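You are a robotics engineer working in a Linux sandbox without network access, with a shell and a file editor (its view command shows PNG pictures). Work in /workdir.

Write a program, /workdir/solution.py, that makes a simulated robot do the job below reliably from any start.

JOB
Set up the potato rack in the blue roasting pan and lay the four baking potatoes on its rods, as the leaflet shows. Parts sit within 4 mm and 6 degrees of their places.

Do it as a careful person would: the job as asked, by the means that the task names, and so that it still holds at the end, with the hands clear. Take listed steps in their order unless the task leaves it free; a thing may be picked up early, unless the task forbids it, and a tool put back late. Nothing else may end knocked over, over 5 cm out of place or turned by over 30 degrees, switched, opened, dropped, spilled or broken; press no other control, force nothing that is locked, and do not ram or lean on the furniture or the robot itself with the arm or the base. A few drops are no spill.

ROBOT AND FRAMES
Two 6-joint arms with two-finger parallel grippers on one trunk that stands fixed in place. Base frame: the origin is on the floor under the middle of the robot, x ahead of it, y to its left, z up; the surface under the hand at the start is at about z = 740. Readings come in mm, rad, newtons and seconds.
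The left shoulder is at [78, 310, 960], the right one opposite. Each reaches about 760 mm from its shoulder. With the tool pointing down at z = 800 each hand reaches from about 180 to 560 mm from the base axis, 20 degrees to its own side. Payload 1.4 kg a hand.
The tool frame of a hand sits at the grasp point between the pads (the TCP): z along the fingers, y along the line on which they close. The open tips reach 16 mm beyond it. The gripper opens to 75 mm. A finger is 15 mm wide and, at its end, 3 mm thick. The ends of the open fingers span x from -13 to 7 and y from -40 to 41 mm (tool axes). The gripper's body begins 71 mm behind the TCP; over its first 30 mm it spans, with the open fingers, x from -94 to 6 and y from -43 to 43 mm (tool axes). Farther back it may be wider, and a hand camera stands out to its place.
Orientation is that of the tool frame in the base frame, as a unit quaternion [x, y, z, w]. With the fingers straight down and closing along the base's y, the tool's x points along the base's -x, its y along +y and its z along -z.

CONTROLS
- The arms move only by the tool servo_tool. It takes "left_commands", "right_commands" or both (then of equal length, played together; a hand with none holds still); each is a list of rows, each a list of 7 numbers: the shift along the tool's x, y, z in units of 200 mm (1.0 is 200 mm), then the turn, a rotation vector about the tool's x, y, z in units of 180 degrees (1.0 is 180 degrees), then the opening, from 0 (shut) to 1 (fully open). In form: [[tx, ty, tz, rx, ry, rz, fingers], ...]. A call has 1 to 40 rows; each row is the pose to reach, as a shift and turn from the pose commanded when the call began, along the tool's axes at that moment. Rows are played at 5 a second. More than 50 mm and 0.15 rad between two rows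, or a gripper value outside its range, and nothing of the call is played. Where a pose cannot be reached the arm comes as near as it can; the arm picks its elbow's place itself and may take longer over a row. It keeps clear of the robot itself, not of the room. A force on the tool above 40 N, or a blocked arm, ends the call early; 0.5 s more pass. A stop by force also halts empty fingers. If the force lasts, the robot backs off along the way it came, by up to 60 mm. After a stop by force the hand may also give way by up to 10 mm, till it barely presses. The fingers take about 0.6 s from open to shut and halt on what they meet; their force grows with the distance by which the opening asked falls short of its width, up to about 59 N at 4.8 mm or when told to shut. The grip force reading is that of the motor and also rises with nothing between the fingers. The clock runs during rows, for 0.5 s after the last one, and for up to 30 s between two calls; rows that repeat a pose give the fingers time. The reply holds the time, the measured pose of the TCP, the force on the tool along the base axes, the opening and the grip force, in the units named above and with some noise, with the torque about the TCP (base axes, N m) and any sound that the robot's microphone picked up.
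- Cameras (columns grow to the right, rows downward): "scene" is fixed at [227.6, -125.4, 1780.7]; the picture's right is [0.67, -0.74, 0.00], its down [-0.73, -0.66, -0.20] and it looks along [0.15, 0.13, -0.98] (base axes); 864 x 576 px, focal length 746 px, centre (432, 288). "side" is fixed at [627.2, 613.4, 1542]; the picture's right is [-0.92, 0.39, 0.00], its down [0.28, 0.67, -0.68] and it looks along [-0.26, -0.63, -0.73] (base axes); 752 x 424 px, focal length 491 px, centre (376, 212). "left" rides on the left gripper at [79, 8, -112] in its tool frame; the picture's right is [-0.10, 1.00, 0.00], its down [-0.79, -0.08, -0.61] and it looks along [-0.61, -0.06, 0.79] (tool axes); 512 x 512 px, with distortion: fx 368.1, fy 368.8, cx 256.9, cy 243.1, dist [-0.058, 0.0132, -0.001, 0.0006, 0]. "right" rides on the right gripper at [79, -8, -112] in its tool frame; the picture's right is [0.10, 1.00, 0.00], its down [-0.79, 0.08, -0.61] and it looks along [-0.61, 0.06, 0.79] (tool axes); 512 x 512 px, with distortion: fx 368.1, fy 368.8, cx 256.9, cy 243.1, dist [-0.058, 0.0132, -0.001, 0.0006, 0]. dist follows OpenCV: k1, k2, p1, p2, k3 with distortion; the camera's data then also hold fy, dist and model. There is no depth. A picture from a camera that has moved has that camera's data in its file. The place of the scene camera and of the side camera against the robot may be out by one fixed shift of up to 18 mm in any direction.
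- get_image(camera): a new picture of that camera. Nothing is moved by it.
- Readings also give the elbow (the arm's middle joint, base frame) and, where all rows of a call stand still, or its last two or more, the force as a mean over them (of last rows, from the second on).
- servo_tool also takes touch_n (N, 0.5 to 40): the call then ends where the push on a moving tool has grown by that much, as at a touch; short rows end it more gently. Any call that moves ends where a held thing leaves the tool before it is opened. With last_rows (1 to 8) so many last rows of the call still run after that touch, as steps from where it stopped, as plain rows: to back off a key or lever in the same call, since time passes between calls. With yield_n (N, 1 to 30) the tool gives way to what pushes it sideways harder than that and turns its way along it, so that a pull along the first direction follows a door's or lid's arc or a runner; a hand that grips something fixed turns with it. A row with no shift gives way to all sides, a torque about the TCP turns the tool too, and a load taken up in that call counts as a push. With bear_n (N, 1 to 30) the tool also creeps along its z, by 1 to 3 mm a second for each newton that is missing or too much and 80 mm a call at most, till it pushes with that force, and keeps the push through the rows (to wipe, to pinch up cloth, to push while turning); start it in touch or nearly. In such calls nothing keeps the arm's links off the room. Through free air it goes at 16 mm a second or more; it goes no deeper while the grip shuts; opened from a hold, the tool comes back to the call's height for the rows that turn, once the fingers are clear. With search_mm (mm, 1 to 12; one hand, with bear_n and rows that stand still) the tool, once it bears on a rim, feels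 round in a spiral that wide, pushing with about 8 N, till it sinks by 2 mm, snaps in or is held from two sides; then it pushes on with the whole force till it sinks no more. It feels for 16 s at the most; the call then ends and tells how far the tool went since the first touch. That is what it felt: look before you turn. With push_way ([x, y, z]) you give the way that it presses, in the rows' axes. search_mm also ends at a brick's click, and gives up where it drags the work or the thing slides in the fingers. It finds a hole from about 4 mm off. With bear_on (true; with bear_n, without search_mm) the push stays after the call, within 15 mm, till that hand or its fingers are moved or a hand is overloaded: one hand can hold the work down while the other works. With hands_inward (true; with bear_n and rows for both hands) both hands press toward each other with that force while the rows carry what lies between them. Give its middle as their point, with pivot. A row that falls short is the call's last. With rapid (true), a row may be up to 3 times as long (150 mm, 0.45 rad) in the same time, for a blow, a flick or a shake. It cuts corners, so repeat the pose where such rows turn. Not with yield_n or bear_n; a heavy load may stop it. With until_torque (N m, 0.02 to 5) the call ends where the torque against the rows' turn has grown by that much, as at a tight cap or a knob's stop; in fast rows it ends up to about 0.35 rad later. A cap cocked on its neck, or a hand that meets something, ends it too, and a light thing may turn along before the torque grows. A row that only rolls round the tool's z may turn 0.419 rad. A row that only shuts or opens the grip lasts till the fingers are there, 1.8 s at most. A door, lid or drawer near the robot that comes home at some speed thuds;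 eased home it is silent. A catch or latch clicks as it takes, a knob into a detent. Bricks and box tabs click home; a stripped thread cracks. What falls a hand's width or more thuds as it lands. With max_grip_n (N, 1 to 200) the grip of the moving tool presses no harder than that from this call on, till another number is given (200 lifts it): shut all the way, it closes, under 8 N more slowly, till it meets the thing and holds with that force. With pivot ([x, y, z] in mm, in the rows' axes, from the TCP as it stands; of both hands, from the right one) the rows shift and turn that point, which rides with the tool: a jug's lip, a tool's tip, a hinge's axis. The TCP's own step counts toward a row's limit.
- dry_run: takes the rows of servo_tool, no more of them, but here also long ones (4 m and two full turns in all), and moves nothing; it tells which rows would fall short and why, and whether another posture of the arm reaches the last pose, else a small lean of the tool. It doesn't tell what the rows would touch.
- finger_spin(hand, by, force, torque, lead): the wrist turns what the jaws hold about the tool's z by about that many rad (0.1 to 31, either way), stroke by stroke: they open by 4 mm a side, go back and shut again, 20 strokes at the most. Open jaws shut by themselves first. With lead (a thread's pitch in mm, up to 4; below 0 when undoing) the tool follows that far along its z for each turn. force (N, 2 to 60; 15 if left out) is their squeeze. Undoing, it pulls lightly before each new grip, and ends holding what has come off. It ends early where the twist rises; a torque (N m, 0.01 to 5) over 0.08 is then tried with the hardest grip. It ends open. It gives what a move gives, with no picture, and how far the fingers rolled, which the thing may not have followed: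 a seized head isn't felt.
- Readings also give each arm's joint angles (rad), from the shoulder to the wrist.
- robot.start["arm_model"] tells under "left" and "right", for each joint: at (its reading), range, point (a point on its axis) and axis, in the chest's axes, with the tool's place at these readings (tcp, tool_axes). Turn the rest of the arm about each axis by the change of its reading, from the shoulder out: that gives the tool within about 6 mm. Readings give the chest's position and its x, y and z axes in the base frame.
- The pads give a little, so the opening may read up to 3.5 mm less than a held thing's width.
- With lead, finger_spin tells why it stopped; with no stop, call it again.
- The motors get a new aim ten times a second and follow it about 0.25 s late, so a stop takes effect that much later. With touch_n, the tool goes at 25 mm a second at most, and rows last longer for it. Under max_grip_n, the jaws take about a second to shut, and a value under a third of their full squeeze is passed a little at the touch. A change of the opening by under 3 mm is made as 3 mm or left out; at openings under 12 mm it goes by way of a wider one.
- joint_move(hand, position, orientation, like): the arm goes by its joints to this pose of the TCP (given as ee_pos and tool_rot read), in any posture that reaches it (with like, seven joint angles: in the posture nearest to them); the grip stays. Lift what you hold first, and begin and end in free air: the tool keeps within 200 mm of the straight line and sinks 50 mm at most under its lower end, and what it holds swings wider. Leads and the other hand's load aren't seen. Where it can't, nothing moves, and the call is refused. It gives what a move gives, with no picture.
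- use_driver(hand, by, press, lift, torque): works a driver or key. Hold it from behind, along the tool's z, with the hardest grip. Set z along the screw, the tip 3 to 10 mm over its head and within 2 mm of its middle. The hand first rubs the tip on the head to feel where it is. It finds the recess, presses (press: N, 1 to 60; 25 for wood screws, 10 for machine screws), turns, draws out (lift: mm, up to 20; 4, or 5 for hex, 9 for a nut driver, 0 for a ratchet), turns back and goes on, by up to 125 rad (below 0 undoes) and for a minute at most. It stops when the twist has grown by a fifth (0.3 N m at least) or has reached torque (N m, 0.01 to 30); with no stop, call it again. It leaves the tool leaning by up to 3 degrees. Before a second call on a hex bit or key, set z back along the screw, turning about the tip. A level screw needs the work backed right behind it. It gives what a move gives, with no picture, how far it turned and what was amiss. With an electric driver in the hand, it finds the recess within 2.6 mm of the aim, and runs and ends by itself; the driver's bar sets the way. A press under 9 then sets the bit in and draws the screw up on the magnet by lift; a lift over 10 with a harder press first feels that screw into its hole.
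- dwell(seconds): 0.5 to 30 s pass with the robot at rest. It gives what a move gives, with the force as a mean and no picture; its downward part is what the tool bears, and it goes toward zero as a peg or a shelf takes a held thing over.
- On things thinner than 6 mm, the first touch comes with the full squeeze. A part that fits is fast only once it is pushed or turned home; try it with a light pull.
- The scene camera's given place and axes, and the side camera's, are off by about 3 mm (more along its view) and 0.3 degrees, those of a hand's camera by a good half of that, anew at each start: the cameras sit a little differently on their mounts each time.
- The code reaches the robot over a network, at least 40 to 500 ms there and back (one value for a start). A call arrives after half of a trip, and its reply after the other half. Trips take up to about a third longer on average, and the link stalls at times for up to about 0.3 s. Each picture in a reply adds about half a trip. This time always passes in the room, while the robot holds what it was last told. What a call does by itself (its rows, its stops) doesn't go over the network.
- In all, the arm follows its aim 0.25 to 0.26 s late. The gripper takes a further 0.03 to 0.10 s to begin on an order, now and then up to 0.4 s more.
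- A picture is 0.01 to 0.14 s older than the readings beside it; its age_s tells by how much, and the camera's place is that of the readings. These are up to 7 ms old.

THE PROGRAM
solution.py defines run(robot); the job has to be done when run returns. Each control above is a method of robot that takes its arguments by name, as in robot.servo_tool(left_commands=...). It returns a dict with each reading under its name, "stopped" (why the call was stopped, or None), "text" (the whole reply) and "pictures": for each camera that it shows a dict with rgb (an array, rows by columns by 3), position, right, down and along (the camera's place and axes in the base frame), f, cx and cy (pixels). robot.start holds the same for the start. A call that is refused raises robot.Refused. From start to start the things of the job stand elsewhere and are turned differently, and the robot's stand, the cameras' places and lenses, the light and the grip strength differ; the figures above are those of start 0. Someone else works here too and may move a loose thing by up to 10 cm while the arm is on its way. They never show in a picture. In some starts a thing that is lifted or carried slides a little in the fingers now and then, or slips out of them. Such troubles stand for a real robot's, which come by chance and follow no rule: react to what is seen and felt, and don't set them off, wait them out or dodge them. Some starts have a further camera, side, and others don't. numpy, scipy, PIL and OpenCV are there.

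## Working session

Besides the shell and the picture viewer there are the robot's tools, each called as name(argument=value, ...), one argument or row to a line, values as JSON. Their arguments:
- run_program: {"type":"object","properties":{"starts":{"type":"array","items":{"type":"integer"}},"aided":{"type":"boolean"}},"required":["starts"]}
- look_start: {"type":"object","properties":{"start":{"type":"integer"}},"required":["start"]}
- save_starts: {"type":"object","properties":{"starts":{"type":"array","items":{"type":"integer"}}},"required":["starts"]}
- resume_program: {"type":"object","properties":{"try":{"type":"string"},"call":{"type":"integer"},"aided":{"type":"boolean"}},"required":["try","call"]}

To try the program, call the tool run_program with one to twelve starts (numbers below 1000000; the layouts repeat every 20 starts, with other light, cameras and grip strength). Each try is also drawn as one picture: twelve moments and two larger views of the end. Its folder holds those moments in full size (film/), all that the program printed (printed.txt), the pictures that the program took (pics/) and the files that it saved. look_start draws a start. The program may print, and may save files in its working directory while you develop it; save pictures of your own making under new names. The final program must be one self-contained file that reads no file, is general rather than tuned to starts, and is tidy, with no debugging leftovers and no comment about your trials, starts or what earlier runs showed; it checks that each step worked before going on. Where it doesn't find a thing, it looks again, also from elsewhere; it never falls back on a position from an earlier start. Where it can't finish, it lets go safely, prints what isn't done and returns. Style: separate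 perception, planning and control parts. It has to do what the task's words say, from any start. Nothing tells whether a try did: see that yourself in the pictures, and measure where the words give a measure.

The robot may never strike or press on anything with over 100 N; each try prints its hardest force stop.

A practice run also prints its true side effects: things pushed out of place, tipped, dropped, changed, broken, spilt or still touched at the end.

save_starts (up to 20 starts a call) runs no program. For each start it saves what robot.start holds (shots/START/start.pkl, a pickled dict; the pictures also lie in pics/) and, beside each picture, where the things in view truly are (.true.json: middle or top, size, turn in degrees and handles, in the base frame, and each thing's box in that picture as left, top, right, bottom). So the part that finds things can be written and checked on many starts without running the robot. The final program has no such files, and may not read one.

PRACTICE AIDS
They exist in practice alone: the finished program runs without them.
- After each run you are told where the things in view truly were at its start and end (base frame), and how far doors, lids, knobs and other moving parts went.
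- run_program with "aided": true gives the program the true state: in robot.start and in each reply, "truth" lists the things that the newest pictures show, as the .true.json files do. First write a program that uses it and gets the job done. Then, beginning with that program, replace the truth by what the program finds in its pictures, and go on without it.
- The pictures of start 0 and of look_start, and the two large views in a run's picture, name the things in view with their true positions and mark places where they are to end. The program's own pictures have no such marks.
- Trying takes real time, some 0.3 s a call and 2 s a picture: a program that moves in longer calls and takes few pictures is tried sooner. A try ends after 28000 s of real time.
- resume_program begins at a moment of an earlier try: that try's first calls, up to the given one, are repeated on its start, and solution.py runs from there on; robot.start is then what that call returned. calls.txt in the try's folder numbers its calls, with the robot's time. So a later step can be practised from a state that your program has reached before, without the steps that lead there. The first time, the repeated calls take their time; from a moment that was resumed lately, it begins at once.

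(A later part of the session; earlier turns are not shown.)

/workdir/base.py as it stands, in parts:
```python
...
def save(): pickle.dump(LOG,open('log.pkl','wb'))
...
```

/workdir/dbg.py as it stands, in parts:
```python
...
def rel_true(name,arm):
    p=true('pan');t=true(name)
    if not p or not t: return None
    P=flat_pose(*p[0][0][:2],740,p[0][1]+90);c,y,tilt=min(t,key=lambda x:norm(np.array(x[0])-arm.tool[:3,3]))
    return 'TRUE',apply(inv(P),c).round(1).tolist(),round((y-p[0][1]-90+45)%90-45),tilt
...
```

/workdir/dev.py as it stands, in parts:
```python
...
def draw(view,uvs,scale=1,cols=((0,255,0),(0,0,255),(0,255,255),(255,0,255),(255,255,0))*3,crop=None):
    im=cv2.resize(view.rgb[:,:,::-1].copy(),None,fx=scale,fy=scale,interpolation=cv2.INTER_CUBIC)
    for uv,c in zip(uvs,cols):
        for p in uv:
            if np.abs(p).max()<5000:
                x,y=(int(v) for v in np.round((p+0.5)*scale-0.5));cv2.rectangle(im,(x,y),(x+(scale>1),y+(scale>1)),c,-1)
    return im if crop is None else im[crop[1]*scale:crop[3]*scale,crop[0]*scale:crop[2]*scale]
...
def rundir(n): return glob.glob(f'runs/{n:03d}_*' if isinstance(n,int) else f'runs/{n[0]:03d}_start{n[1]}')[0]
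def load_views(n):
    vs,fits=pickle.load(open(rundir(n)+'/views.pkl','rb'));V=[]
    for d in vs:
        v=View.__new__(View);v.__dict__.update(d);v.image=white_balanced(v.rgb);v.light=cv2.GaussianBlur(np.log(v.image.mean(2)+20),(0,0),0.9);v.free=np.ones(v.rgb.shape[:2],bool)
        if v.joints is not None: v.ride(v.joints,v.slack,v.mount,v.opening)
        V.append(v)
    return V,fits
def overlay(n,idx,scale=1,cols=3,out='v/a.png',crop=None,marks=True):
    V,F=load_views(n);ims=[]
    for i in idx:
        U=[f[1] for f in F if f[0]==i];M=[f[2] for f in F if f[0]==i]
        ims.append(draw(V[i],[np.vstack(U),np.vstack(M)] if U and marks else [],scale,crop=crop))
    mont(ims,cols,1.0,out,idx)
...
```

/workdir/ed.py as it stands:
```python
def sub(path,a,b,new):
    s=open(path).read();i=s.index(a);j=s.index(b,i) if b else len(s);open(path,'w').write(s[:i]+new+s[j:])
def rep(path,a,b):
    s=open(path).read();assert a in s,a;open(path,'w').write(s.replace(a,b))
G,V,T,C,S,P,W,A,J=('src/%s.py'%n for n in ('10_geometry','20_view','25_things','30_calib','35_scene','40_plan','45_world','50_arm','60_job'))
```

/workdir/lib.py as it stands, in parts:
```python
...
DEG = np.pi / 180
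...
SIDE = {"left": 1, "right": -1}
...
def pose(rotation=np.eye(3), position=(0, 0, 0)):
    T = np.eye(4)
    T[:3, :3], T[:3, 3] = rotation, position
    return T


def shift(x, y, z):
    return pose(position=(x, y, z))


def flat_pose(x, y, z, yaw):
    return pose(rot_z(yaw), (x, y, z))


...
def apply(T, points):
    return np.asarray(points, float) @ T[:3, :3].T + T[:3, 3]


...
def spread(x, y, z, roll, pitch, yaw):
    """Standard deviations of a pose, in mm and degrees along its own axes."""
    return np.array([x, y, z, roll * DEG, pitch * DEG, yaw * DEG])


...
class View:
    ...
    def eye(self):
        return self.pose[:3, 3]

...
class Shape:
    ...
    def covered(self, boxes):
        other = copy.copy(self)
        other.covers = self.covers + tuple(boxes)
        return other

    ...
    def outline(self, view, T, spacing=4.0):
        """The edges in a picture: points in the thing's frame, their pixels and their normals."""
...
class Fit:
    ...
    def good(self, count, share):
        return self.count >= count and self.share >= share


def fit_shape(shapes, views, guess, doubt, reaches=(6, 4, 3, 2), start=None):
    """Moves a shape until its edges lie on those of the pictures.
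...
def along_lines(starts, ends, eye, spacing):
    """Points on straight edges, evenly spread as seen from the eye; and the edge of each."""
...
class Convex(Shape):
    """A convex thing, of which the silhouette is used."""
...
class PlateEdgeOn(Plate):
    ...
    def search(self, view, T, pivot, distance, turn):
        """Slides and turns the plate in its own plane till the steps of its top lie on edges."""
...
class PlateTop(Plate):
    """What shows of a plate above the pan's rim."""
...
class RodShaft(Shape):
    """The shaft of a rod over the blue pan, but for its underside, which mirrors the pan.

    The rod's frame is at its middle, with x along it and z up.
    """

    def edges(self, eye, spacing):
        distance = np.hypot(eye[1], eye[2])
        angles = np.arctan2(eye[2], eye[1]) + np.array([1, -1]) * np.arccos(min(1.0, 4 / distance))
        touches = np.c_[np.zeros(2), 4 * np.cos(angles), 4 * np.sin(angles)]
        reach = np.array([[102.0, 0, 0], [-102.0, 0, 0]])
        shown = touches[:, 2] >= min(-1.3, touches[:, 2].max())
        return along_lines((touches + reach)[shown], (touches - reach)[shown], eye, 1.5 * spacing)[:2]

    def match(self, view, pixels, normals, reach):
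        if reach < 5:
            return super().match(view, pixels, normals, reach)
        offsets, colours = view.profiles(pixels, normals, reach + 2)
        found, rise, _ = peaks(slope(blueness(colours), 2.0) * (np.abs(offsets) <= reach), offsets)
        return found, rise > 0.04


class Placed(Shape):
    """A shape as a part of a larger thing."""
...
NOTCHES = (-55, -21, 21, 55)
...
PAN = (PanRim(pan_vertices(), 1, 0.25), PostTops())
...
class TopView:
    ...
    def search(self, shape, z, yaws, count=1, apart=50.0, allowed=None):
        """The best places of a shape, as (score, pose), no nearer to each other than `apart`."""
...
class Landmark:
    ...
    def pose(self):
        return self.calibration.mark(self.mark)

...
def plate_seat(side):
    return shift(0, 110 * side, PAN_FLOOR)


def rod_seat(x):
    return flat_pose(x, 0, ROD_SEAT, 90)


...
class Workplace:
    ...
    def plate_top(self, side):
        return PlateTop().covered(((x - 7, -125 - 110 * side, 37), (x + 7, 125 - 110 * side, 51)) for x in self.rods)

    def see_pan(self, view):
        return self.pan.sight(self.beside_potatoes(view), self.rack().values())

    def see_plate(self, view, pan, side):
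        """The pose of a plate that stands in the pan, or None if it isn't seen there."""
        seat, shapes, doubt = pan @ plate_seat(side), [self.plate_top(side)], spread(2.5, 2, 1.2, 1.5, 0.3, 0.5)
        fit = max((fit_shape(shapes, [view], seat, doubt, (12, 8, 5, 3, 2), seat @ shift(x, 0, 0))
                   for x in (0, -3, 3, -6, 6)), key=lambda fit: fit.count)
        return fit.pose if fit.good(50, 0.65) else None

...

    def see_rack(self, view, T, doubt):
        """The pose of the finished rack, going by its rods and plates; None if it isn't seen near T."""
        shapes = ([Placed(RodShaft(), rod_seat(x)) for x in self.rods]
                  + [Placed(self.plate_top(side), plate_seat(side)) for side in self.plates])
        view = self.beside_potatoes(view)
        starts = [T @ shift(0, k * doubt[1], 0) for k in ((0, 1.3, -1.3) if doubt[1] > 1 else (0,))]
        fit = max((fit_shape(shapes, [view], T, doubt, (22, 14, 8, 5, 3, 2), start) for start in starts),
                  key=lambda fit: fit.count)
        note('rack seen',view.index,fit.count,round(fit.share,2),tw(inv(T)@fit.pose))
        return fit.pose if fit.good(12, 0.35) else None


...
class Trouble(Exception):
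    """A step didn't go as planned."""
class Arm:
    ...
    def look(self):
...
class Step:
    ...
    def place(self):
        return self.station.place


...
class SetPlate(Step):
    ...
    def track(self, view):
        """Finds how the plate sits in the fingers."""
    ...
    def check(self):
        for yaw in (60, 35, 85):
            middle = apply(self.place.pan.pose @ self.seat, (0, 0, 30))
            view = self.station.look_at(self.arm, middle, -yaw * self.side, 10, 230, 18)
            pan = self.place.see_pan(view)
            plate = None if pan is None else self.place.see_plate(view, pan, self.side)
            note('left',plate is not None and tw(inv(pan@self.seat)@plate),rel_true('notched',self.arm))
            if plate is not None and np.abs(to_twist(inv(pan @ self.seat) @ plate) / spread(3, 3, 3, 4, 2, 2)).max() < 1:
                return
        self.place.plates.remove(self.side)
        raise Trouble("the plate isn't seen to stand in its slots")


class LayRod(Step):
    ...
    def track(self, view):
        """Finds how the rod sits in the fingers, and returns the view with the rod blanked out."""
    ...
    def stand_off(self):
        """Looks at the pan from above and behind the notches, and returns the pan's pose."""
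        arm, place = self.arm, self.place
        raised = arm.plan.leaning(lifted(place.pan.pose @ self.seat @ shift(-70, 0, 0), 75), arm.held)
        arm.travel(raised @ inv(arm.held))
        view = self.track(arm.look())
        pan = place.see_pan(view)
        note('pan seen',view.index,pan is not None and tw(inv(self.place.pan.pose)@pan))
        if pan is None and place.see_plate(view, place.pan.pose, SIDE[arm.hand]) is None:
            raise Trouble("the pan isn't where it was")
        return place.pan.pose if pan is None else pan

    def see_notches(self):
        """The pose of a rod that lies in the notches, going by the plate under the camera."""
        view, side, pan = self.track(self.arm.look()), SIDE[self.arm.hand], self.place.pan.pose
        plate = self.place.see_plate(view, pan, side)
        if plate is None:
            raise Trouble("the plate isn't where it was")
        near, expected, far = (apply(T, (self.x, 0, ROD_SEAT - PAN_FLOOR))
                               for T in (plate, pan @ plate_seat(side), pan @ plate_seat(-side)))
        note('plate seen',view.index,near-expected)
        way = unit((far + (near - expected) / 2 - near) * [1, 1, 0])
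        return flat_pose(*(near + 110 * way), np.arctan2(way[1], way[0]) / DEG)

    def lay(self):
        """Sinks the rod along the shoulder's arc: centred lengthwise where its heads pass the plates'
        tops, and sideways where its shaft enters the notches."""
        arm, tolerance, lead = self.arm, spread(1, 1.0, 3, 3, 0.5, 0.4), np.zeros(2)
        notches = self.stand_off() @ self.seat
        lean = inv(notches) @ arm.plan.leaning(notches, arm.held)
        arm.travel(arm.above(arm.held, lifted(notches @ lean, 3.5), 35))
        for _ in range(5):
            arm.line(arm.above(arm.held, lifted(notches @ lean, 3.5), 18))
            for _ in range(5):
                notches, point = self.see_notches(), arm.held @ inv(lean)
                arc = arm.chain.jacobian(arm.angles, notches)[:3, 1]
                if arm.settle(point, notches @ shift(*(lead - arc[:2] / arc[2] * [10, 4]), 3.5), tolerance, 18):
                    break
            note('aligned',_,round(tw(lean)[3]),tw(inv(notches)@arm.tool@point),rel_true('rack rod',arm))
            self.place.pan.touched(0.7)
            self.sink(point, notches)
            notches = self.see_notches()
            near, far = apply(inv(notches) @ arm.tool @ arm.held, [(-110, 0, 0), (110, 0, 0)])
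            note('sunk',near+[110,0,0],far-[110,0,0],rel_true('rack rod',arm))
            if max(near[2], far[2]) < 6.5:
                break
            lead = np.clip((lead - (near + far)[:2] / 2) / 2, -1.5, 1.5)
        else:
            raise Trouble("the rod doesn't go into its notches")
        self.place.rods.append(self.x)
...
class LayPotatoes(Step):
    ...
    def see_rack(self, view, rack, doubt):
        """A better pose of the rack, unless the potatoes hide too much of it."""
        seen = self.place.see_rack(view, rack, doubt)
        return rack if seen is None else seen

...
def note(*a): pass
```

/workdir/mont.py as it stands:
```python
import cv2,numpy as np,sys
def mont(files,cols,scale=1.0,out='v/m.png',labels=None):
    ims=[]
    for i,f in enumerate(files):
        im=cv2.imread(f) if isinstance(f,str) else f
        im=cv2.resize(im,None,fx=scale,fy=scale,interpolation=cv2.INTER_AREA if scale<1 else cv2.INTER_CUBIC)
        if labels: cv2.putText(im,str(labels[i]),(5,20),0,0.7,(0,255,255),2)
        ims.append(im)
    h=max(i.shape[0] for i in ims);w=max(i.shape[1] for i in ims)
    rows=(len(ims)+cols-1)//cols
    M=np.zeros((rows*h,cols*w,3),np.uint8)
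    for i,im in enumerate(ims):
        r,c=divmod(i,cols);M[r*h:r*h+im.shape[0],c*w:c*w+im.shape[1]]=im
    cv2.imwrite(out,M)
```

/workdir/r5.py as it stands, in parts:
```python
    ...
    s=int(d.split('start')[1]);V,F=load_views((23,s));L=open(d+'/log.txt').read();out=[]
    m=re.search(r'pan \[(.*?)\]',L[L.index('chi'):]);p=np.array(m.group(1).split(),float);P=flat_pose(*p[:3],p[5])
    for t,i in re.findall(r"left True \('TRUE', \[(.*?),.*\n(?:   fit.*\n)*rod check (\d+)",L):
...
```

```bash
cd /workdir && grep -v "^   fit" runs/024_start41/log.txt | tail -22 | cut -c1-200; grep -B3 -A8 -m1 "TROUBLE" runs/024_start41/log.txt | cut -c1-200; echo; grep -B28 -m1 "TROUBLE" runs/024_start42/log.txt | cut -c1-200
```

```text
plate seen 54 [-3.09  1.79  1.09]
rod in hand 55 78 0.91 [-0.04  0.02  0.04  0.    0.    0.  ]
plate seen 55 [-2.62  1.31  1.69]
aligned 1 -28 [-0.05 -2.53 18.15 -0.6  -0.55 -0.17] ('TRUE', [56.0, 1.0, 65.0], 0, 38)
  sank 18.1 8.8 0.0
  sank 9.4 4.6 2.0
  sank 4.8 3.7 4.0
rod in hand 56 63 0.73 [ 0.46 -0.07 -0.45  0.    0.1   0.  ]
TROUBLE rod 3 the plate isn't where it was 57
rod in hand 57 75 0.86 [-0.43  0.04  0.51  0.    0.    0.  ]
pan seen 57 False
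rod in hand 58 64 0.74 [-0.05 -0.04 -0.07 -0.    0.1   0.  ]
plate seen 58 [-2.48  1.67  0.99]
rod in hand 59 72 0.83 [ 0.09  0.08 -0.1  -0.    0.   -0.  ]
plate seen 59 [-2.34  1.5   1.4 ]
aligned 1 -28 [ 0.46 -3.13 19.85 -0.74 -0.93  0.02] ('TRUE', [57.0, 2.0, 67.0], 1, 38)
  sank 19.9 14.6 0.0
  sank 5.3 1.7 2.0
  sank 3.6 1.5 4.0
rod in hand 60 67 0.77 [ 0.12 -0.01 -0.01  0.    0.    0.  ]
TROUBLE rod 3 the plate isn't where it was 61
FINAL -12,252,-48/-88/13 -12,148,-48/-88/13 -63,242,-48/84/13 -63,138,-48/84/13
   fit [44] PlateTop 84 0.31 [ 0.48 -3.98 -2.32 -6.94  0.6  -0.59]
   fit [44] PlateTop 24 0.09 [-8.08  0.64 -3.32 -1.99 -0.45  1.24]
   fit [44] PlateTop 54 0.19 [ 3.76 -2.53 -1.4  -2.66  0.2  -0.15]
TROUBLE rod 3 the plate isn't where it was 45
   fit [-1] PanRim 89 0.71 [-3.14  1.08  0.01 -0.    0.   -0.96]
   fit [-1] Wooden 34 0.57 [ 2.1 -6.9 -0.   0.   0.   0.5]
   fit [-1] Wooden 72 0.99 [ 1.65 -0.84 -0.   -0.   -0.    0.37]
   fit [45] RodHead 72 0.83 [-0.46 -0.28  0.74  0.    0.    0.  ]
   fit [45] RodHead 71 0.82 [-0.04 -0.02  0.05  0.   -0.    0.  ]
rod in hand 45 71 0.82 [-0.57 -0.3   0.35  0.    0.3   0.  ]
   fit [45] PanRim 29 0.91 [ 1.6  -0.32 -2.35 -0.04  0.15  0.4 ]
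   fit [45] PanRim 27 0.87 [ 1.9  -0.06 -1.82  0.    0.13  0.23]

aligned 1 -20 [-0.18 -2.83 22.89 -1.47 -0.55  0.05] ('TRUE', [57.0, 1.0, 69.0], 0, 32)
  sank 22.9 17.6 0.0
  sank 5.3 2.3 2.0
  sank 3.0 2.0 4.0
   fit [50] RodHead 50 0.58 [ 0.38  0.17 -0.23 -0.    0.   -0.  ]
   fit [50] RodHead 50 0.58 [ 0.02  0.01 -0.02 -0.    0.    0.  ]
rod in hand 50 50 0.58 [ 0.33  0.18 -0.32 -0.    0.   -0.  ]
   fit [50] PlateTop 249 0.87 [-1.9   1.18 -0.4   0.24  0.05  0.38]
   fit [50] PlateTop 252 0.89 [-1.89  1.15 -0.41  0.2   0.05  0.39]
   fit [50] PlateTop 156 0.52 [ 1.35 -0.58  1.18  0.68 -0.32 -0.12]
   fit [50] PlateTop 253 0.89 [-1.88  1.2  -0.43  0.23  0.02  0.34]
   fit [50] PlateTop 104 0.34 [ 7.41  0.96 -0.53 -0.3  -0.05  0.26]
plate seen 50 [-1.83  1.41 -0.45]
sunk [-1.14  0.12  1.63] [-1.14  0.32  1.6 ] ('TRUE', [54.0, -0.1, 49.0], 0, 30)
   fit [51] PanRim 47 0.98 [-1.06  0.69  0.72  0.09  0.   -0.09]
   fit [51] PanRim 47 0.98 [-1.05  0.69  0.72  0.09  0.   -0.09]
   fit [51] PanRim 47 0.98 [-1.06  0.69  0.72  0.09  0.   -0.09]
   fit [51] PanRim 47 0.98 [-1.05  0.69  0.72  0.09  0.   -0.09]
   fit [51] PanRim 47 0.98 [-1.06  0.69  0.72  0.09  0.   -0.09]
left True ('TRUE', [-56.0, 0.0, 48.0], 0, 9)
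rod check 51 0 0.0 [ 0. -0. -0. -0.]
   fit [52] PanRim 37 0.95 [-0.31  0.06  0.44  0.02 -0.02  0.02]
   fit [52] PanRim 37 0.95 [-0.31  0.06  0.44  0.02 -0.02  0.02]
   fit [52] PanRim 37 0.95 [-0.31  0.06  0.44  0.02 -0.02  0.02]
   fit [52] PanRim 37 0.95 [-0.31  0.06  0.44  0.02 -0.02  0.02]
   fit [52] PanRim 37 0.95 [-0.31  0.06  0.44  0.02 -0.02  0.02]
left True ('TRUE', [-56.0, 0.0, 48.0], 0, 9)
rod check 52 0 0.0 [ 0.  0. -0. -0.]
TROUBLE rod 3 the rod isn't seen to lie in its notches 53
```

```bash
cd /workdir && python3 - <<'E'
from dev import *
overlay((24,41),[43,44,56],1,3,'v/a.png',marks=False)
overlay((24,42),[50,51,52],1,3,'v/b.png',marks=True)
a=cv2.imread('v/a.png');b=cv2.imread('v/b.png');cv2.imwrite('v/a.png',np.vstack([a,b]))
E
grep -B9 -m1 "TROUBLE" runs/024_start41/log.txt | cut -c1-200
```

```text
  sank 2.7 0.7 6.0
   fit [44] RodHead 64 0.75 [-0.84  0.12  1.12  0.    0.    0.  ]
   fit [44] RodHead 64 0.75 [-0.12  0.    0.12  0.    0.    0.  ]
rod in hand 44 64 0.75 [ 0.3   0.12 -0.18  0.   -0.1   0.  ]
   fit [44] PlateTop 90 0.31 [ 2.52 -6.55 -0.34 -6.57 -1.41  1.83]
   fit [44] PlateTop 97 0.35 [ 0.31 -2.47 -1.92 -2.25  0.14  0.51]
   fit [44] PlateTop 84 0.31 [ 0.48 -3.98 -2.32 -6.94  0.6  -0.59]
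   fit [44] PlateTop 24 0.09 [-8.08  0.64 -3.32 -1.99 -0.45  1.24]
   fit [44] PlateTop 54 0.19 [ 3.76 -2.53 -1.4  -2.66  0.2  -0.15]
TROUBLE rod 3 the plate isn't where it was 45
```

View /workdir/v/a.png

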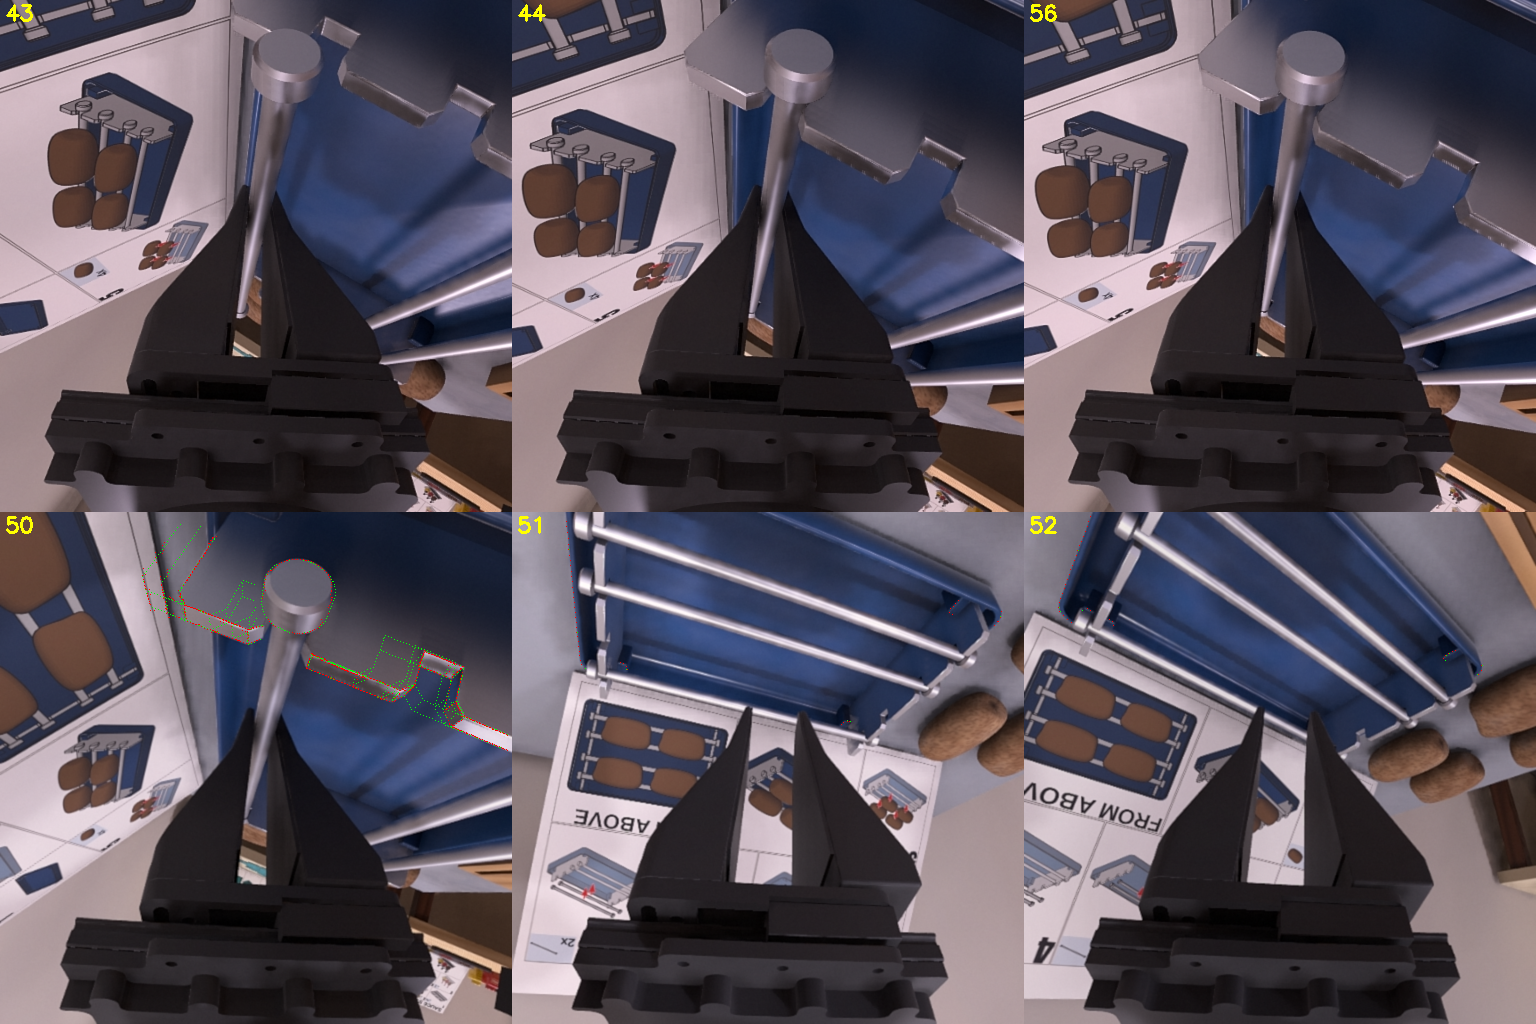

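```bash
cd /workdir && cat > r6.py <<'E'
from dev import *
import re
class Both(RodShaft):
    def __init__(s,k): s.k=k
    def edges(self, eye, spacing):
        distance = np.hypot(eye[1], eye[2])
        angles = np.arctan2(eye[2], eye[1]) + np.array([1, -1]) * np.arccos(min(1.0, 4 / distance))
        touches = np.c_[np.zeros(2), 4 * np.cos(angles), 4 * np.sin(angles)]
        reach = np.array([[102.0, 0, 0], [-102.0, 0, 0]])
        shown = touches[:, 2] <0 if self.k else touches[:,2]>-9
        return along_lines((touches + reach)[shown], (touches - reach)[shown], eye, 1.5 * spacing)[:2]
for d in sorted(glob.glob('runs/02[34]_*')):
    s=int(d.split('start')[1]);V,F=load_views((int(d[5:8]),s));L=open(d+'/log.txt').read();out=[]
    m=re.search(r'pan \[(.*?)\]',L[L.index('chi'):]);p=np.array(m.group(1).split(),float);P=flat_pose(*p[:3],p[5])
    for t,i in re.findall(r"sunk .* \('TRUE', \[(.*?),.*\n(?:(?:   fit|left).*\n)*rod check (\d+)",L):
        v=V[int(i)];x=min(NOTCHES,key=lambda n:abs(n-float(t)));pan=fit_shape(PAN,[v],P,spread(2,2,1,.3,.3,.5),(10,6,4,3,2)).pose
        seat=pan@rod_seat(x);o='%d:'%x
        for k in (1,0):
            fit=fit_shape([Both(k)],[v],seat,spread(0.1,3,3,0.01,2,2),(14,8,5,5))
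            e=apply(inv(seat)@fit.pose,[(-110,0,0),(110,0,0)]);o+=' %d %.2f %.1f,%.1f;'%(fit.count,fit.share,*norm(e[:,1:],axis=1))
        out.append(o)
    print(s,' | '.join(out))
E
python3 r6.py
```

```text
41 -21: 47 1.00 0.2,0.3; 93 1.00 6.7,3.0; | -55: 52 1.00 0.7,0.3; 106 1.00 0.9,4.7;
42 -21: 47 1.00 0.5,0.9; 93 1.00 4.4,1.0;
43 -21: 47 1.00 0.6,0.2; 94 1.00 5.6,1.9; | -55: 51 1.00 1.4,1.1; 104 1.00 2.0,4.6;
44 -21: 47 1.00 1.1,0.4; 94 1.00 4.9,1.6; | -55: 49 1.00 0.0,1.1; 102 1.00 3.0,6.0;
45 -21: 47 1.00 0.0,0.3; 94 1.00 5.5,0.9; | -55: 50 1.00 1.2,1.0; 101 1.00 1.9,4.9;
46 -21: 47 1.00 0.7,0.1; 94 1.00 1.8,0.7;
47 -21: 47 1.00 0.4,1.1; 94 1.00 1.6,4.1;
48 -21: 47 1.00 0.4,0.3; 94 1.00 4.2,0.4;
49 -21: 47 1.00 0.1,0.9; 93 1.00 6.7,2.6; | -55: 52 1.00 0.1,0.2; 104 1.00 1.2,4.0;
50 -21: 47 1.00 1.2,0.8; 93 1.00 3.5,1.4; | -55: 51 1.00 0.7,0.4; 104 1.00 3.4,5.4;
52 -21: 47 1.00 0.1,0.0; 94 1.00 3.8,0.1; | -55: 51 1.00 0.6,1.0; 104 1.00 3.5,6.8;
53 
41 -21: 47 1.00 0.4,0.3; 94 1.00 7.2,2.9; | -55: 52 1.00 0.8,0.9; 105 1.00 1.9,4.7;
42 -21: 47 1.00 3.1,1.3; 94 1.00 5.5,1.3; | -55: 51 1.00 2.9,1.4; 105 1.00 4.4,7.7; | 55: 26 0.96 4.3,4.2; 26 0.51 4.3,4.3;
```

```bash
cd /workdir && grep "rod check" runs/024_start42/log.txt; python3 - <<'E'
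from dev import *
import re
V,F=load_views((24,42));L=open(rundir((24,42))+'/log.txt').read()
m=re.search(r'pan \[(.*?)\]',L[L.index('chi'):]);p=np.array(m.group(1).split(),float);P=flat_pose(*p[:3],p[5])
ims=[]
for i in (51,52):
    v=V[i];pan=fit_shape(PAN,[v],P,spread(2,2,1,.3,.3,.5),(10,6,4,3,2)).pose
    U=[Convex(np.vstack([np.c_[np.full(24,e),4*np.cos(np.arange(24)*15*DEG),4*np.sin(np.arange(24)*15*DEG)] for e in (-102,102)])).outline(v,pan@rod_seat(x))[1] for x in (-55,-21,55)]
    ims.append(draw(v,[np.vstack(U)],3,crop=(0,0,512,260)))
mont(ims,1,1.0,'v/a.png',[51,52])
E
```

```text
rod check 34 47 1.0 [ 2.16 -1.88  0.82 -0.71]
rod check 41 51 1.0 [ 1.64 -1.17  0.01 -0.01]
rod check 51 0 0.0 [ 0. -0. -0. -0.]
rod check 52 0 0.0 [ 0.  0. -0. -0.]
```

View /workdir/v/a.png

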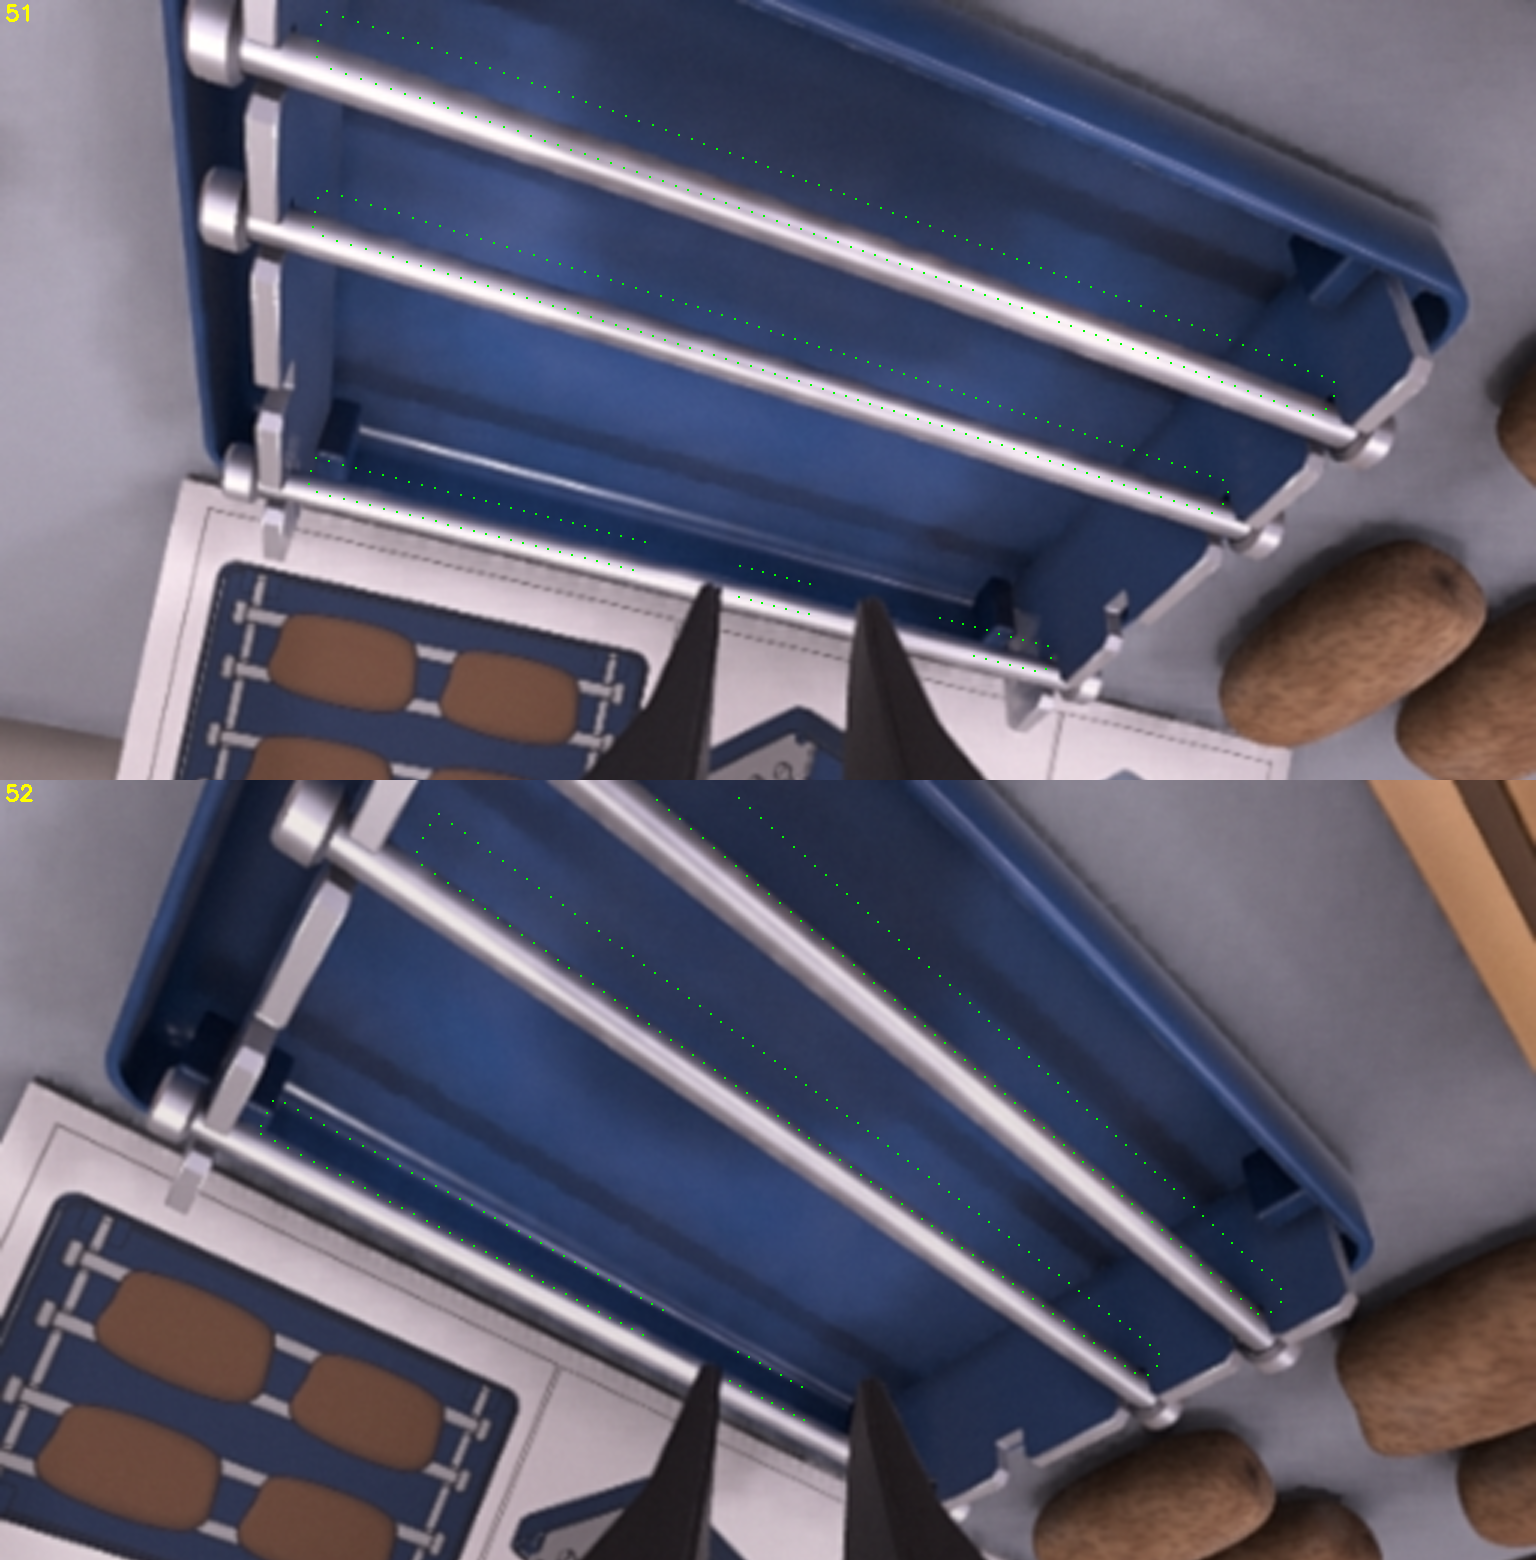

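```bash
cd /workdir && cat > r7.py <<'E'
from dev import *
import re
class Low(RodShaft):
    def edges(self, eye, spacing):
        distance = np.hypot(eye[1], eye[2])
        angles = np.arctan2(eye[2], eye[1]) + np.array([1, -1]) * np.arccos(min(1.0, 4 / distance))
        touches = np.c_[np.zeros(2), 4 * np.cos(angles), 4 * np.sin(angles)]
        reach = np.array([[102.0, 0, 0], [-102.0, 0, 0]])
        shown = touches[:, 2] <0
        return along_lines((touches + reach)[shown], (touches - reach)[shown], eye, 1.5 * spacing)[:2]
for d in sorted(glob.glob('runs/02[34]_*')):
    s=int(d.split('start')[1]);V,F=load_views((int(d[5:8]),s));L=open(d+'/log.txt').read();out=[]
    m=re.search(r'pan \[(.*?)\]',L[L.index('chi'):]);p=np.array(m.group(1).split(),float);P=flat_pose(*p[:3],p[5])
    rods=[];last=None
    for l in L.split('\n'):
        if l.startswith('sunk'): last=min(NOTCHES,key=lambda n:abs(n-float(l.split("'TRUE', [")[1].split(',')[0])));rods.append(last)
        if not l.startswith('rod check'): continue
        v=V[int(l.split()[2])];x=last
        top=lambda side:PlateTop().covered(((x - 7, -125 - 110 * side, 37), (x + 7, 125 - 110 * side, 51)) for x in rods)
        shapes=[Placed(top(sd),plate_seat(sd)) for sd in (1,-1)]
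        f=max((fit_shape(shapes,[v],P,spread(4,3,2,.4,.4,.8),(10,6,4,3,2),P@shift(dx,0,0)) for dx in (0,4,-4,8,-8)),key=lambda f:f.count)
        seat=f.pose@rod_seat(x);o='%d: (%d %.2f)'%(x,f.count,f.share)
        fit=fit_shape([Low()],[v],seat,spread(0.1,3,3,0.01,2,2),(14,8,5,5))
        e=apply(inv(seat)@fit.pose,[(-110,0,0),(110,0,0)]);o+=' %d %.2f %.1f,%.1f;'%(fit.count,fit.share,*(norm(e[:,1:],axis=1)*np.sign(e[:,2])))
        out.append(o)
    print(s,' | '.join(out))
E
python3 r7.py
```

```text
41 -21: (298 0.93) 47 1.00 0.8,0.6; | -21: (220 0.88) 43 1.00 0.7,0.2; | -55: (254 0.95) 52 1.00 0.1,0.0; | -55: (191 0.87) 40 1.00 -0.3,-0.1;
42 -21: (293 0.93) 47 1.00 1.0,0.8; | -21: (223 0.94) 44 1.00 0.7,0.5;
43 -21: (289 0.94) 48 1.00 0.2,0.3; | -55: (252 0.95) 51 1.00 -0.6,-0.6; | -55: (200 0.94) 38 1.00 -1.6,-0.9;
44 -21: (299 0.94) 47 1.00 0.2,-0.1; | -55: (251 0.95) 49 1.00 -0.9,-0.8; | -55: (210 0.96) 41 1.00 -1.7,-1.1;
45 -21: (302 0.95) 47 1.00 0.3,-0.2; | -55: (246 0.91) 50 1.00 -0.4,-0.8; | -55: (199 0.96) 44 1.00 -0.7,-1.1;
46 -21: (286 0.91) 47 1.00 -0.2,-0.1;
47 -21: (289 0.95) 47 1.00 -0.3,-0.5; | -21: (202 0.89) 45 1.00 -0.5,-0.9;
48 -21: (293 0.92) 47 1.00 0.6,0.6; | -21: (204 0.84) 43 1.00 0.3,0.2;
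49 -21: (294 0.93) 47 1.00 0.4,0.6; | -21: (221 0.88) 43 1.00 0.1,0.3; | -55: (251 0.90) 51 1.00 0.3,-0.3; | -55: (198 0.89) 43 1.00 0.2,-0.5;
50 -21: (186 0.59) 48 1.00 0.3,0.6; | -55: (179 0.66) 52 1.00 -7.1,0.1; | -55: (132 0.66) 39 1.00 -1.9,-0.6;
52 -21: (289 0.92) 47 1.00 0.3,-0.0; | -21: (225 0.94) 44 1.00 0.1,-0.4; | -55: (243 0.91) 51 1.00 -0.2,-0.7; | -55: (198 0.93) 41 1.00 -0.8,-1.0;
53 
41 -21: (299 0.94) 47 1.00 0.8,0.7; | -55: (250 0.93) 52 1.00 -0.3,-0.6;
42 -21: (298 0.94) 47 1.00 0.2,0.0; | -55: (250 0.92) 51 1.00 -0.4,-0.7; | 55: (210 0.91) 25 0.96 0.3,0.5; | 55: (183 0.92) 27 1.00 0.3,0.1;
```

```bash
cd /workdir && ls -d runs/02[12]_*; grep -h "rack seen" runs/022_start33/log.txt | head -30; grep -v "^   fit" runs/023_start50/log.txt | cut -c1-150 | grep -n "pan\|left\|chi" | head
```

```text
runs/021_start10
runs/021_start2
runs/021_start24
runs/021_start36
runs/021_start5
runs/021_start9
runs/022_start21
runs/022_start23
runs/022_start25
runs/022_start26
runs/022_start27
runs/022_start32
runs/022_start33
runs/022_start34
rack seen 55 [-0.65  0.2   1.87 -0.06  0.18  0.18]
rack seen 56 [-1.31  0.33 -1.23  0.05  0.39 -0.03]
rack seen 57 [-0.16  0.02 -0.39 -0.06  0.11  0.  ]
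rack seen 58 [-0.17  0.16  0.05 -0.    0.22 -0.02]
rack seen 59 [-0.12 -0.04  0.34 -0.07  0.04  0.04]
rack seen 60 [ 0.32 -0.06  0.28 -0.12 -0.01 -0.03]
rack seen 61 [ 0.01 -0.04  0.12 -0.08  0.09  0.04]
rack seen 62 [-0.4  -0.02 -0.9  -0.05  0.11  0.02]
rack seen 63 [-0.31 -0.05  0.35 -0.08  0.09 -0.04]
rack seen 64 [ 1.66 -0.47  1.17 -0.17 -0.99 -0.55]
rack seen 69 [-1.33 -0.37  0.65 -0.    0.02 -0.  ]
rack seen 70 [-0.31 -0.04 -0.4  -0.03 -0.06 -0.14]
rack seen 71 [-0.18 -0.06 -0.08 -0.01 -0.04 -0.06]
rack seen 72 [ 0.07 -0.18  0.81 -0.02 -0.02  0.09]
rack seen 73 [ 1.17 -0.74  1.54  0.2  -0.55 -0.17]
rack seen 78 [-1.99 -0.12  0.61  0.   -0.01  0.16]
rack seen 79 [-0.1  -0.   -0.04 -0.03 -0.12 -0.08]
rack seen 80 [-0.09 -0.    0.49 -0.02 -0.11 -0.02]
rack seen 81 [ 0.22 -0.    0.62 -0.03 -0.08 -0.  ]
rack seen 82 [ 0.24 -1.26  0.9   0.17 -0.33 -0.2 ]
rack seen 87 [ 0.58 -0.31  1.27  0.09 -0.04 -0.03]
rack seen 88 [-0.21  0.1  -0.9  -0.13 -0.06  0.21]
rack seen 89 [ 0.36 -0.07  0.4  -0.05 -0.16  0.13]
rack seen 90 [-0.14 -0.01 -0.17 -0.03 -0.09  0.11]
rack seen 91 [ 0.68 -0.34  0.79  0.02 -0.14  0.04]
rack seen 92 [ 0.1   0.15 -0.11 -0.01 -0.03  0.02]
rack seen 93 [ 0.23  0.05  0.21 -0.02 -0.02  0.01]
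rack seen 94 [ 0.03  0.44 -0.33 -0.02  0.03  0.1 ]
rack seen 95 [ 0.14 -1.54  0.75  0.26 -0.19 -0.21]
rack seen 96 [ 4.56 -0.68  0.93  0.55  0.06 -0.54]
1:chi [1.54 1.72 1.05 1.45 1.21 2.02 1.06 1.49 0.62 1.1  0.88 0.73 0.65] pan [592.65 -90.03 740.06   0.     0.     1.24] [([585.0, -100.0, 754.0], -90.0
10:left [-1.7  -0.7   0.14  0.05 -0.04 -0.02] ('TRUE', [-1.0, -111.0, 30.0], 0, 0)
20:left [-0.81 -0.08 -0.41 -0.75  0.18  0.04] ('TRUE', [-1.0, 110.0, 30.0], 0, 0)
23:pan seen 22 [ 0.98 -1.06  1.62 -0.02  0.01  0.  ]
34:left True ('TRUE', [-22.0, 0.0, 48.0], 0, 9)
38:pan seen 29 [-0.29  0.07  0.63  0.08  0.04  0.07]
47:left True ('TRUE', [-56.0, 0.0, 48.0], 0, 9)
49:left True ('TRUE', [-56.0, 0.0, 48.0], 0, 9)
```

```bash
cd /workdir && cat > r8.py <<'E'
from dev import *
import re
class One(RodShaft):
    def __init__(s,k,colour): s.k=k;s.colour=colour
    def edges(self, eye, spacing):
        distance = np.hypot(eye[1], eye[2])
        angles = np.arctan2(eye[2], eye[1]) + np.array([1, -1]) * np.arccos(min(1.0, 4 / distance))
        touches = np.c_[np.zeros(2), 4 * np.cos(angles), 4 * np.sin(angles)]
        s.z=touches[:,2].max()
        reach = np.array([[102.0, 0, 0], [-102.0, 0, 0]])
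        shown = np.arange(2)==(touches[:,2].argmax() if self.k else touches[:,2].argmin())
        return along_lines((touches + reach)[shown], (touches - reach)[shown], eye, 1.5 * spacing)[:2]
    def match(s,view,p,n,reach):
        return RodShaft.match(s,view,p,n,max(reach,5) if s.colour else reach)
class s: z=0
R=[]
for d in sorted(glob.glob('runs/02[12]_*')):
    st=int(d.split('start')[1]);V,F=load_views((int(d[5:8]),st));L=open(d+'/log.txt').read()
    m=re.search(r'pan \[(.*?)\]',L[L.index('chi'):]);p=np.array(m.group(1).split(),float);P=flat_pose(*p[:3],p[5])
    top=lambda side:PlateTop().covered(((x - 7, -125 - 110 * side, 37), (x + 7, 125 - 110 * side, 51)) for x in NOTCHES)
    shapes=[Placed(top(sd),plate_seat(sd)) for sd in (1,-1)]
    for i in sorted({int(k) for k in re.findall(r'rack seen (\d+)',L)})[:14]:
        v=V[i]
        f=max((fit_shape(shapes,[v],P,spread(4,3,2,.4,.4,.8),(10,6,4,3,2),P@shift(dx,dy,0)) for dx,dy in ((0,0),(4,0),(-4,0),(0,4),(0,-4))),key=lambda f:f.count)
        if not f.good(80,0.7): continue
        for x in NOTCHES:
            seat=f.pose@rod_seat(x);row=[]
            for k,c in ((0,0),(0,1),(1,0),(1,1)):
                sh=One(k,c);pts,px,nm=sh.outline(v,seat)
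                if len(pts)<8: row.append(np.nan);continue
                o,ok=sh.match(v,px,nm,4)
                row.append(np.median((o*norm(apply(seat,pts)-v.eye,axis=1)/v.focal[0])[ok]) if ok.sum()>6 else np.nan)
            R.append([x,np.degrees(np.arcsin(s.z/4)),f.count,*row])
R=np.array(R);np.save('v/r8.npy',R)
for lo,hi in ((0,8),(8,16),(16,24),(24,32),(32,45),(45,70)):
    m=(R[:,1]>=lo)&(R[:,1]<hi)
    print(lo,hi,m.sum(),'low grad, low colour, up grad, up colour: median',np.nanmedian(R[m,3:],0),'mad',np.nanmedian(np.abs(R[m,3:]-np.nanmedian(R[m,3:],0)),0),'found',np.isfinite(R[m,3:]).sum(0))
E
python3 r8.py 2>&1 | grep -v Warn
```

```text
Traceback (most recent call last):
  File "/workdir/r8.py", line 18, in <module>
    st=int(d.split('start')[1]);V,F=load_views((int(d[5:8]),st));L=open(d+'/log.txt').read()
                                    ~~~~~~~~~~^^^^^^^^^^^^^^^^^^
  File "/workdir/dev.py", line 41, in load_views
    vs,fits=pickle.load(open(rundir(n)+'/views.pkl','rb'));V=[]
                        ~~~~^^^^^^^^^^^^^^^^^^^^^^^^^^^^^
FileNotFoundError: [Errno 2] No such file or directory: 'runs/022_start25/views.pkl'
```

```bash
cd /workdir && sed -i "s|^    st=int(d.split('start')\[1\]);V|    if not glob.glob(d+'/views.pkl'): continue\n&|" r8.py && python3 r8.py 2>&1 | grep -v Warn
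```

```text
0 8 20 low grad, low colour, up grad, up colour: median [-0.53 -1.02 -0.06  0.72] mad [0.14 0.7  0.86 0.46] found [17 17 19 19]
8 16 58 low grad, low colour, up grad, up colour: median [-0.27 -0.95 -0.01  0.23] mad [0.41 0.7  0.52 0.55] found [52 47 57 56]
16 24 30 low grad, low colour, up grad, up colour: median [-0.2  -0.76 -0.11  0.47] mad [0.37 0.82 0.51 0.51] found [27 28 30 29]
24 32 29 low grad, low colour, up grad, up colour: median [-0.66 -0.74 -0.39  0.5 ] mad [0.57 0.84 0.66 0.75] found [15 13 14 13]
32 45 76 low grad, low colour, up grad, up colour: median [-0.66 -0.97 -0.74  0.11] mad [1.29 0.67 0.57 0.42] found [76 74 76 73]
45 70 59 low grad, low colour, up grad, up colour: median [-1.16 -0.68 -0.79  0.58] mad [1.26 0.27 0.65 0.29] found [50 37 55  7]
```

```bash
cd /workdir && python3 - <<'E'
from ed import *
rep(T,'''    """The shaft of a rod over the blue pan, but for its underside, which mirrors the pan.

    The rod's frame is at its middle, with x along it and z up.
    """
''','''    """The shaft of a rod over the blue pan; from aslant, only its upper (1) or lower (-1) edge.

    The rod's frame is at its middle, with x along it and z up.
    """

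    def __init__(self, edge):
        self.edge = edge
''')
rep(T,"shown = touches[:, 2] >= min(-1.3, touches[:, 2].max())","shown = self.edge * touches[:, 2] >= min(-1.3, (self.edge * touches[:, 2]).max())")
sub(W,"    def see_plate(","    def see_rack(",'''    def see_plate(self, view, T, side):
        """The pose of a plate that stands in the pan, or None if it isn't seen near T."""
        shapes, doubt = [self.plate_top(side)], spread(2.5, 2, 1.2, 1.5, 0.3, 0.5)
        fit = max((fit_shape(shapes, [view], T, doubt, (12, 8, 5, 3, 2), T @ shift(x, 0, 0))
                   for x in (0, -3, 3, -6, 6)), key=lambda fit: fit.count)
        return fit.pose if fit.good(50, 0.65) else None

    def see_rod(self, view, pan, x):
        """Whether a rod is seen to lie in its notches at both ends."""
        shapes = [Placed(self.plate_top(side), plate_seat(side)) for side in self.plates]
        plates = max((fit_shape(shapes, [view], pan, spread(4, 3, 2, 0.4, 0.4, 0.8), (10, 6, 4, 3, 2), pan @ shift(*way, 0))
                      for way in ((0, 0), (5, 0), (-5, 0), (0, 5), (0, -5))), key=lambda fit: fit.count)
        seat = plates.pose @ rod_seat(x)
        rod = fit_shape([RodShaft(-1)], [view], seat, spread(0.1, 3, 3, 0.01, 2, 2), (14, 8, 5, 5))
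        ends = apply(inv(seat) @ rod.pose, [(-110, 0, 0), (110, 0, 0)])
        note('rod check',view.index,plates.count,round(plates.share,2),rod.count,round(rod.share,2),ends[:,1:].ravel())
        return plates.good(80, 0.6) and rod.good(12, 0.6) and norm(ends[:, 1:], axis=1).max() < 3.5

''')
rep(W,"Placed(RodShaft(), rod_seat(x))","Placed(RodShaft(1), rod_seat(x))")
rep(J,"self.place.see_plate(view, pan, self.side)","self.place.see_plate(view, pan @ self.seat, self.side)")
rep(J,'''        if pan is None and place.see_plate(view, place.pan.pose, SIDE[arm.hand]) is None:
            raise Trouble("the pan isn't where it was")
        return place.pan.pose if pan is None else pan
''','''        pan = place.pan.pose if pan is None else pan
        self.plate = pan @ plate_seat(SIDE[arm.hand])
        return self.see_notches(view)
''')
rep(J,"""Looks at the pan from above and behind the notches, and returns the pan's pose.""","""Looks at the notches from above and behind, and returns the pose of a rod that lies in them.""")
rep(J,'''    def see_notches(self):
''','''    def see_notches(self, view):
''')
rep(J,'''        view, side, pan = self.track(self.arm.look()), SIDE[self.arm.hand], self.place.pan.pose
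        plate = self.place.see_plate(view, pan, side)
        if plate is None:
            raise Trouble("the plate isn't where it was")
''','''        side, pan = SIDE[self.arm.hand], self.place.pan.pose
        plate = self.place.see_plate(view, self.plate, side)
        if plate is None:
            raise Trouble("the plate isn't where it was")
        self.plate = plate
''')
rep(J,"notches = self.stand_off() @ self.seat","notches = self.stand_off()")
rep(J,"notches, point = self.see_notches(), arm.held @ inv(lean)","notches, point = self.see_notches(self.track(arm.look())), arm.held @ inv(lean)")
rep(J,"notches = self.see_notches()","notches = self.see_notches(self.track(arm.look()))")
rep(J,'''            pan = self.place.see_pan(view)
            note('left',pan is not None,rel_true('rack rod',self.arm))
            if pan is not None and self.place.see_rod(view, pan, self.x):
''','''            seen = self.place.see_pan(view)
            note('left',seen is not None,rel_true('rack rod',self.arm))
            if self.place.see_rod(view, pan if seen is None else seen, self.x):
''')
E
grep -h "pan seen" runs/02[34]_*/log.txt | cut -c1-70 | awk '{print $4}' | sort | uniq -c | sort -rn | head -3
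```

```text
     13 [
      4 False
      1 [-1.21
```

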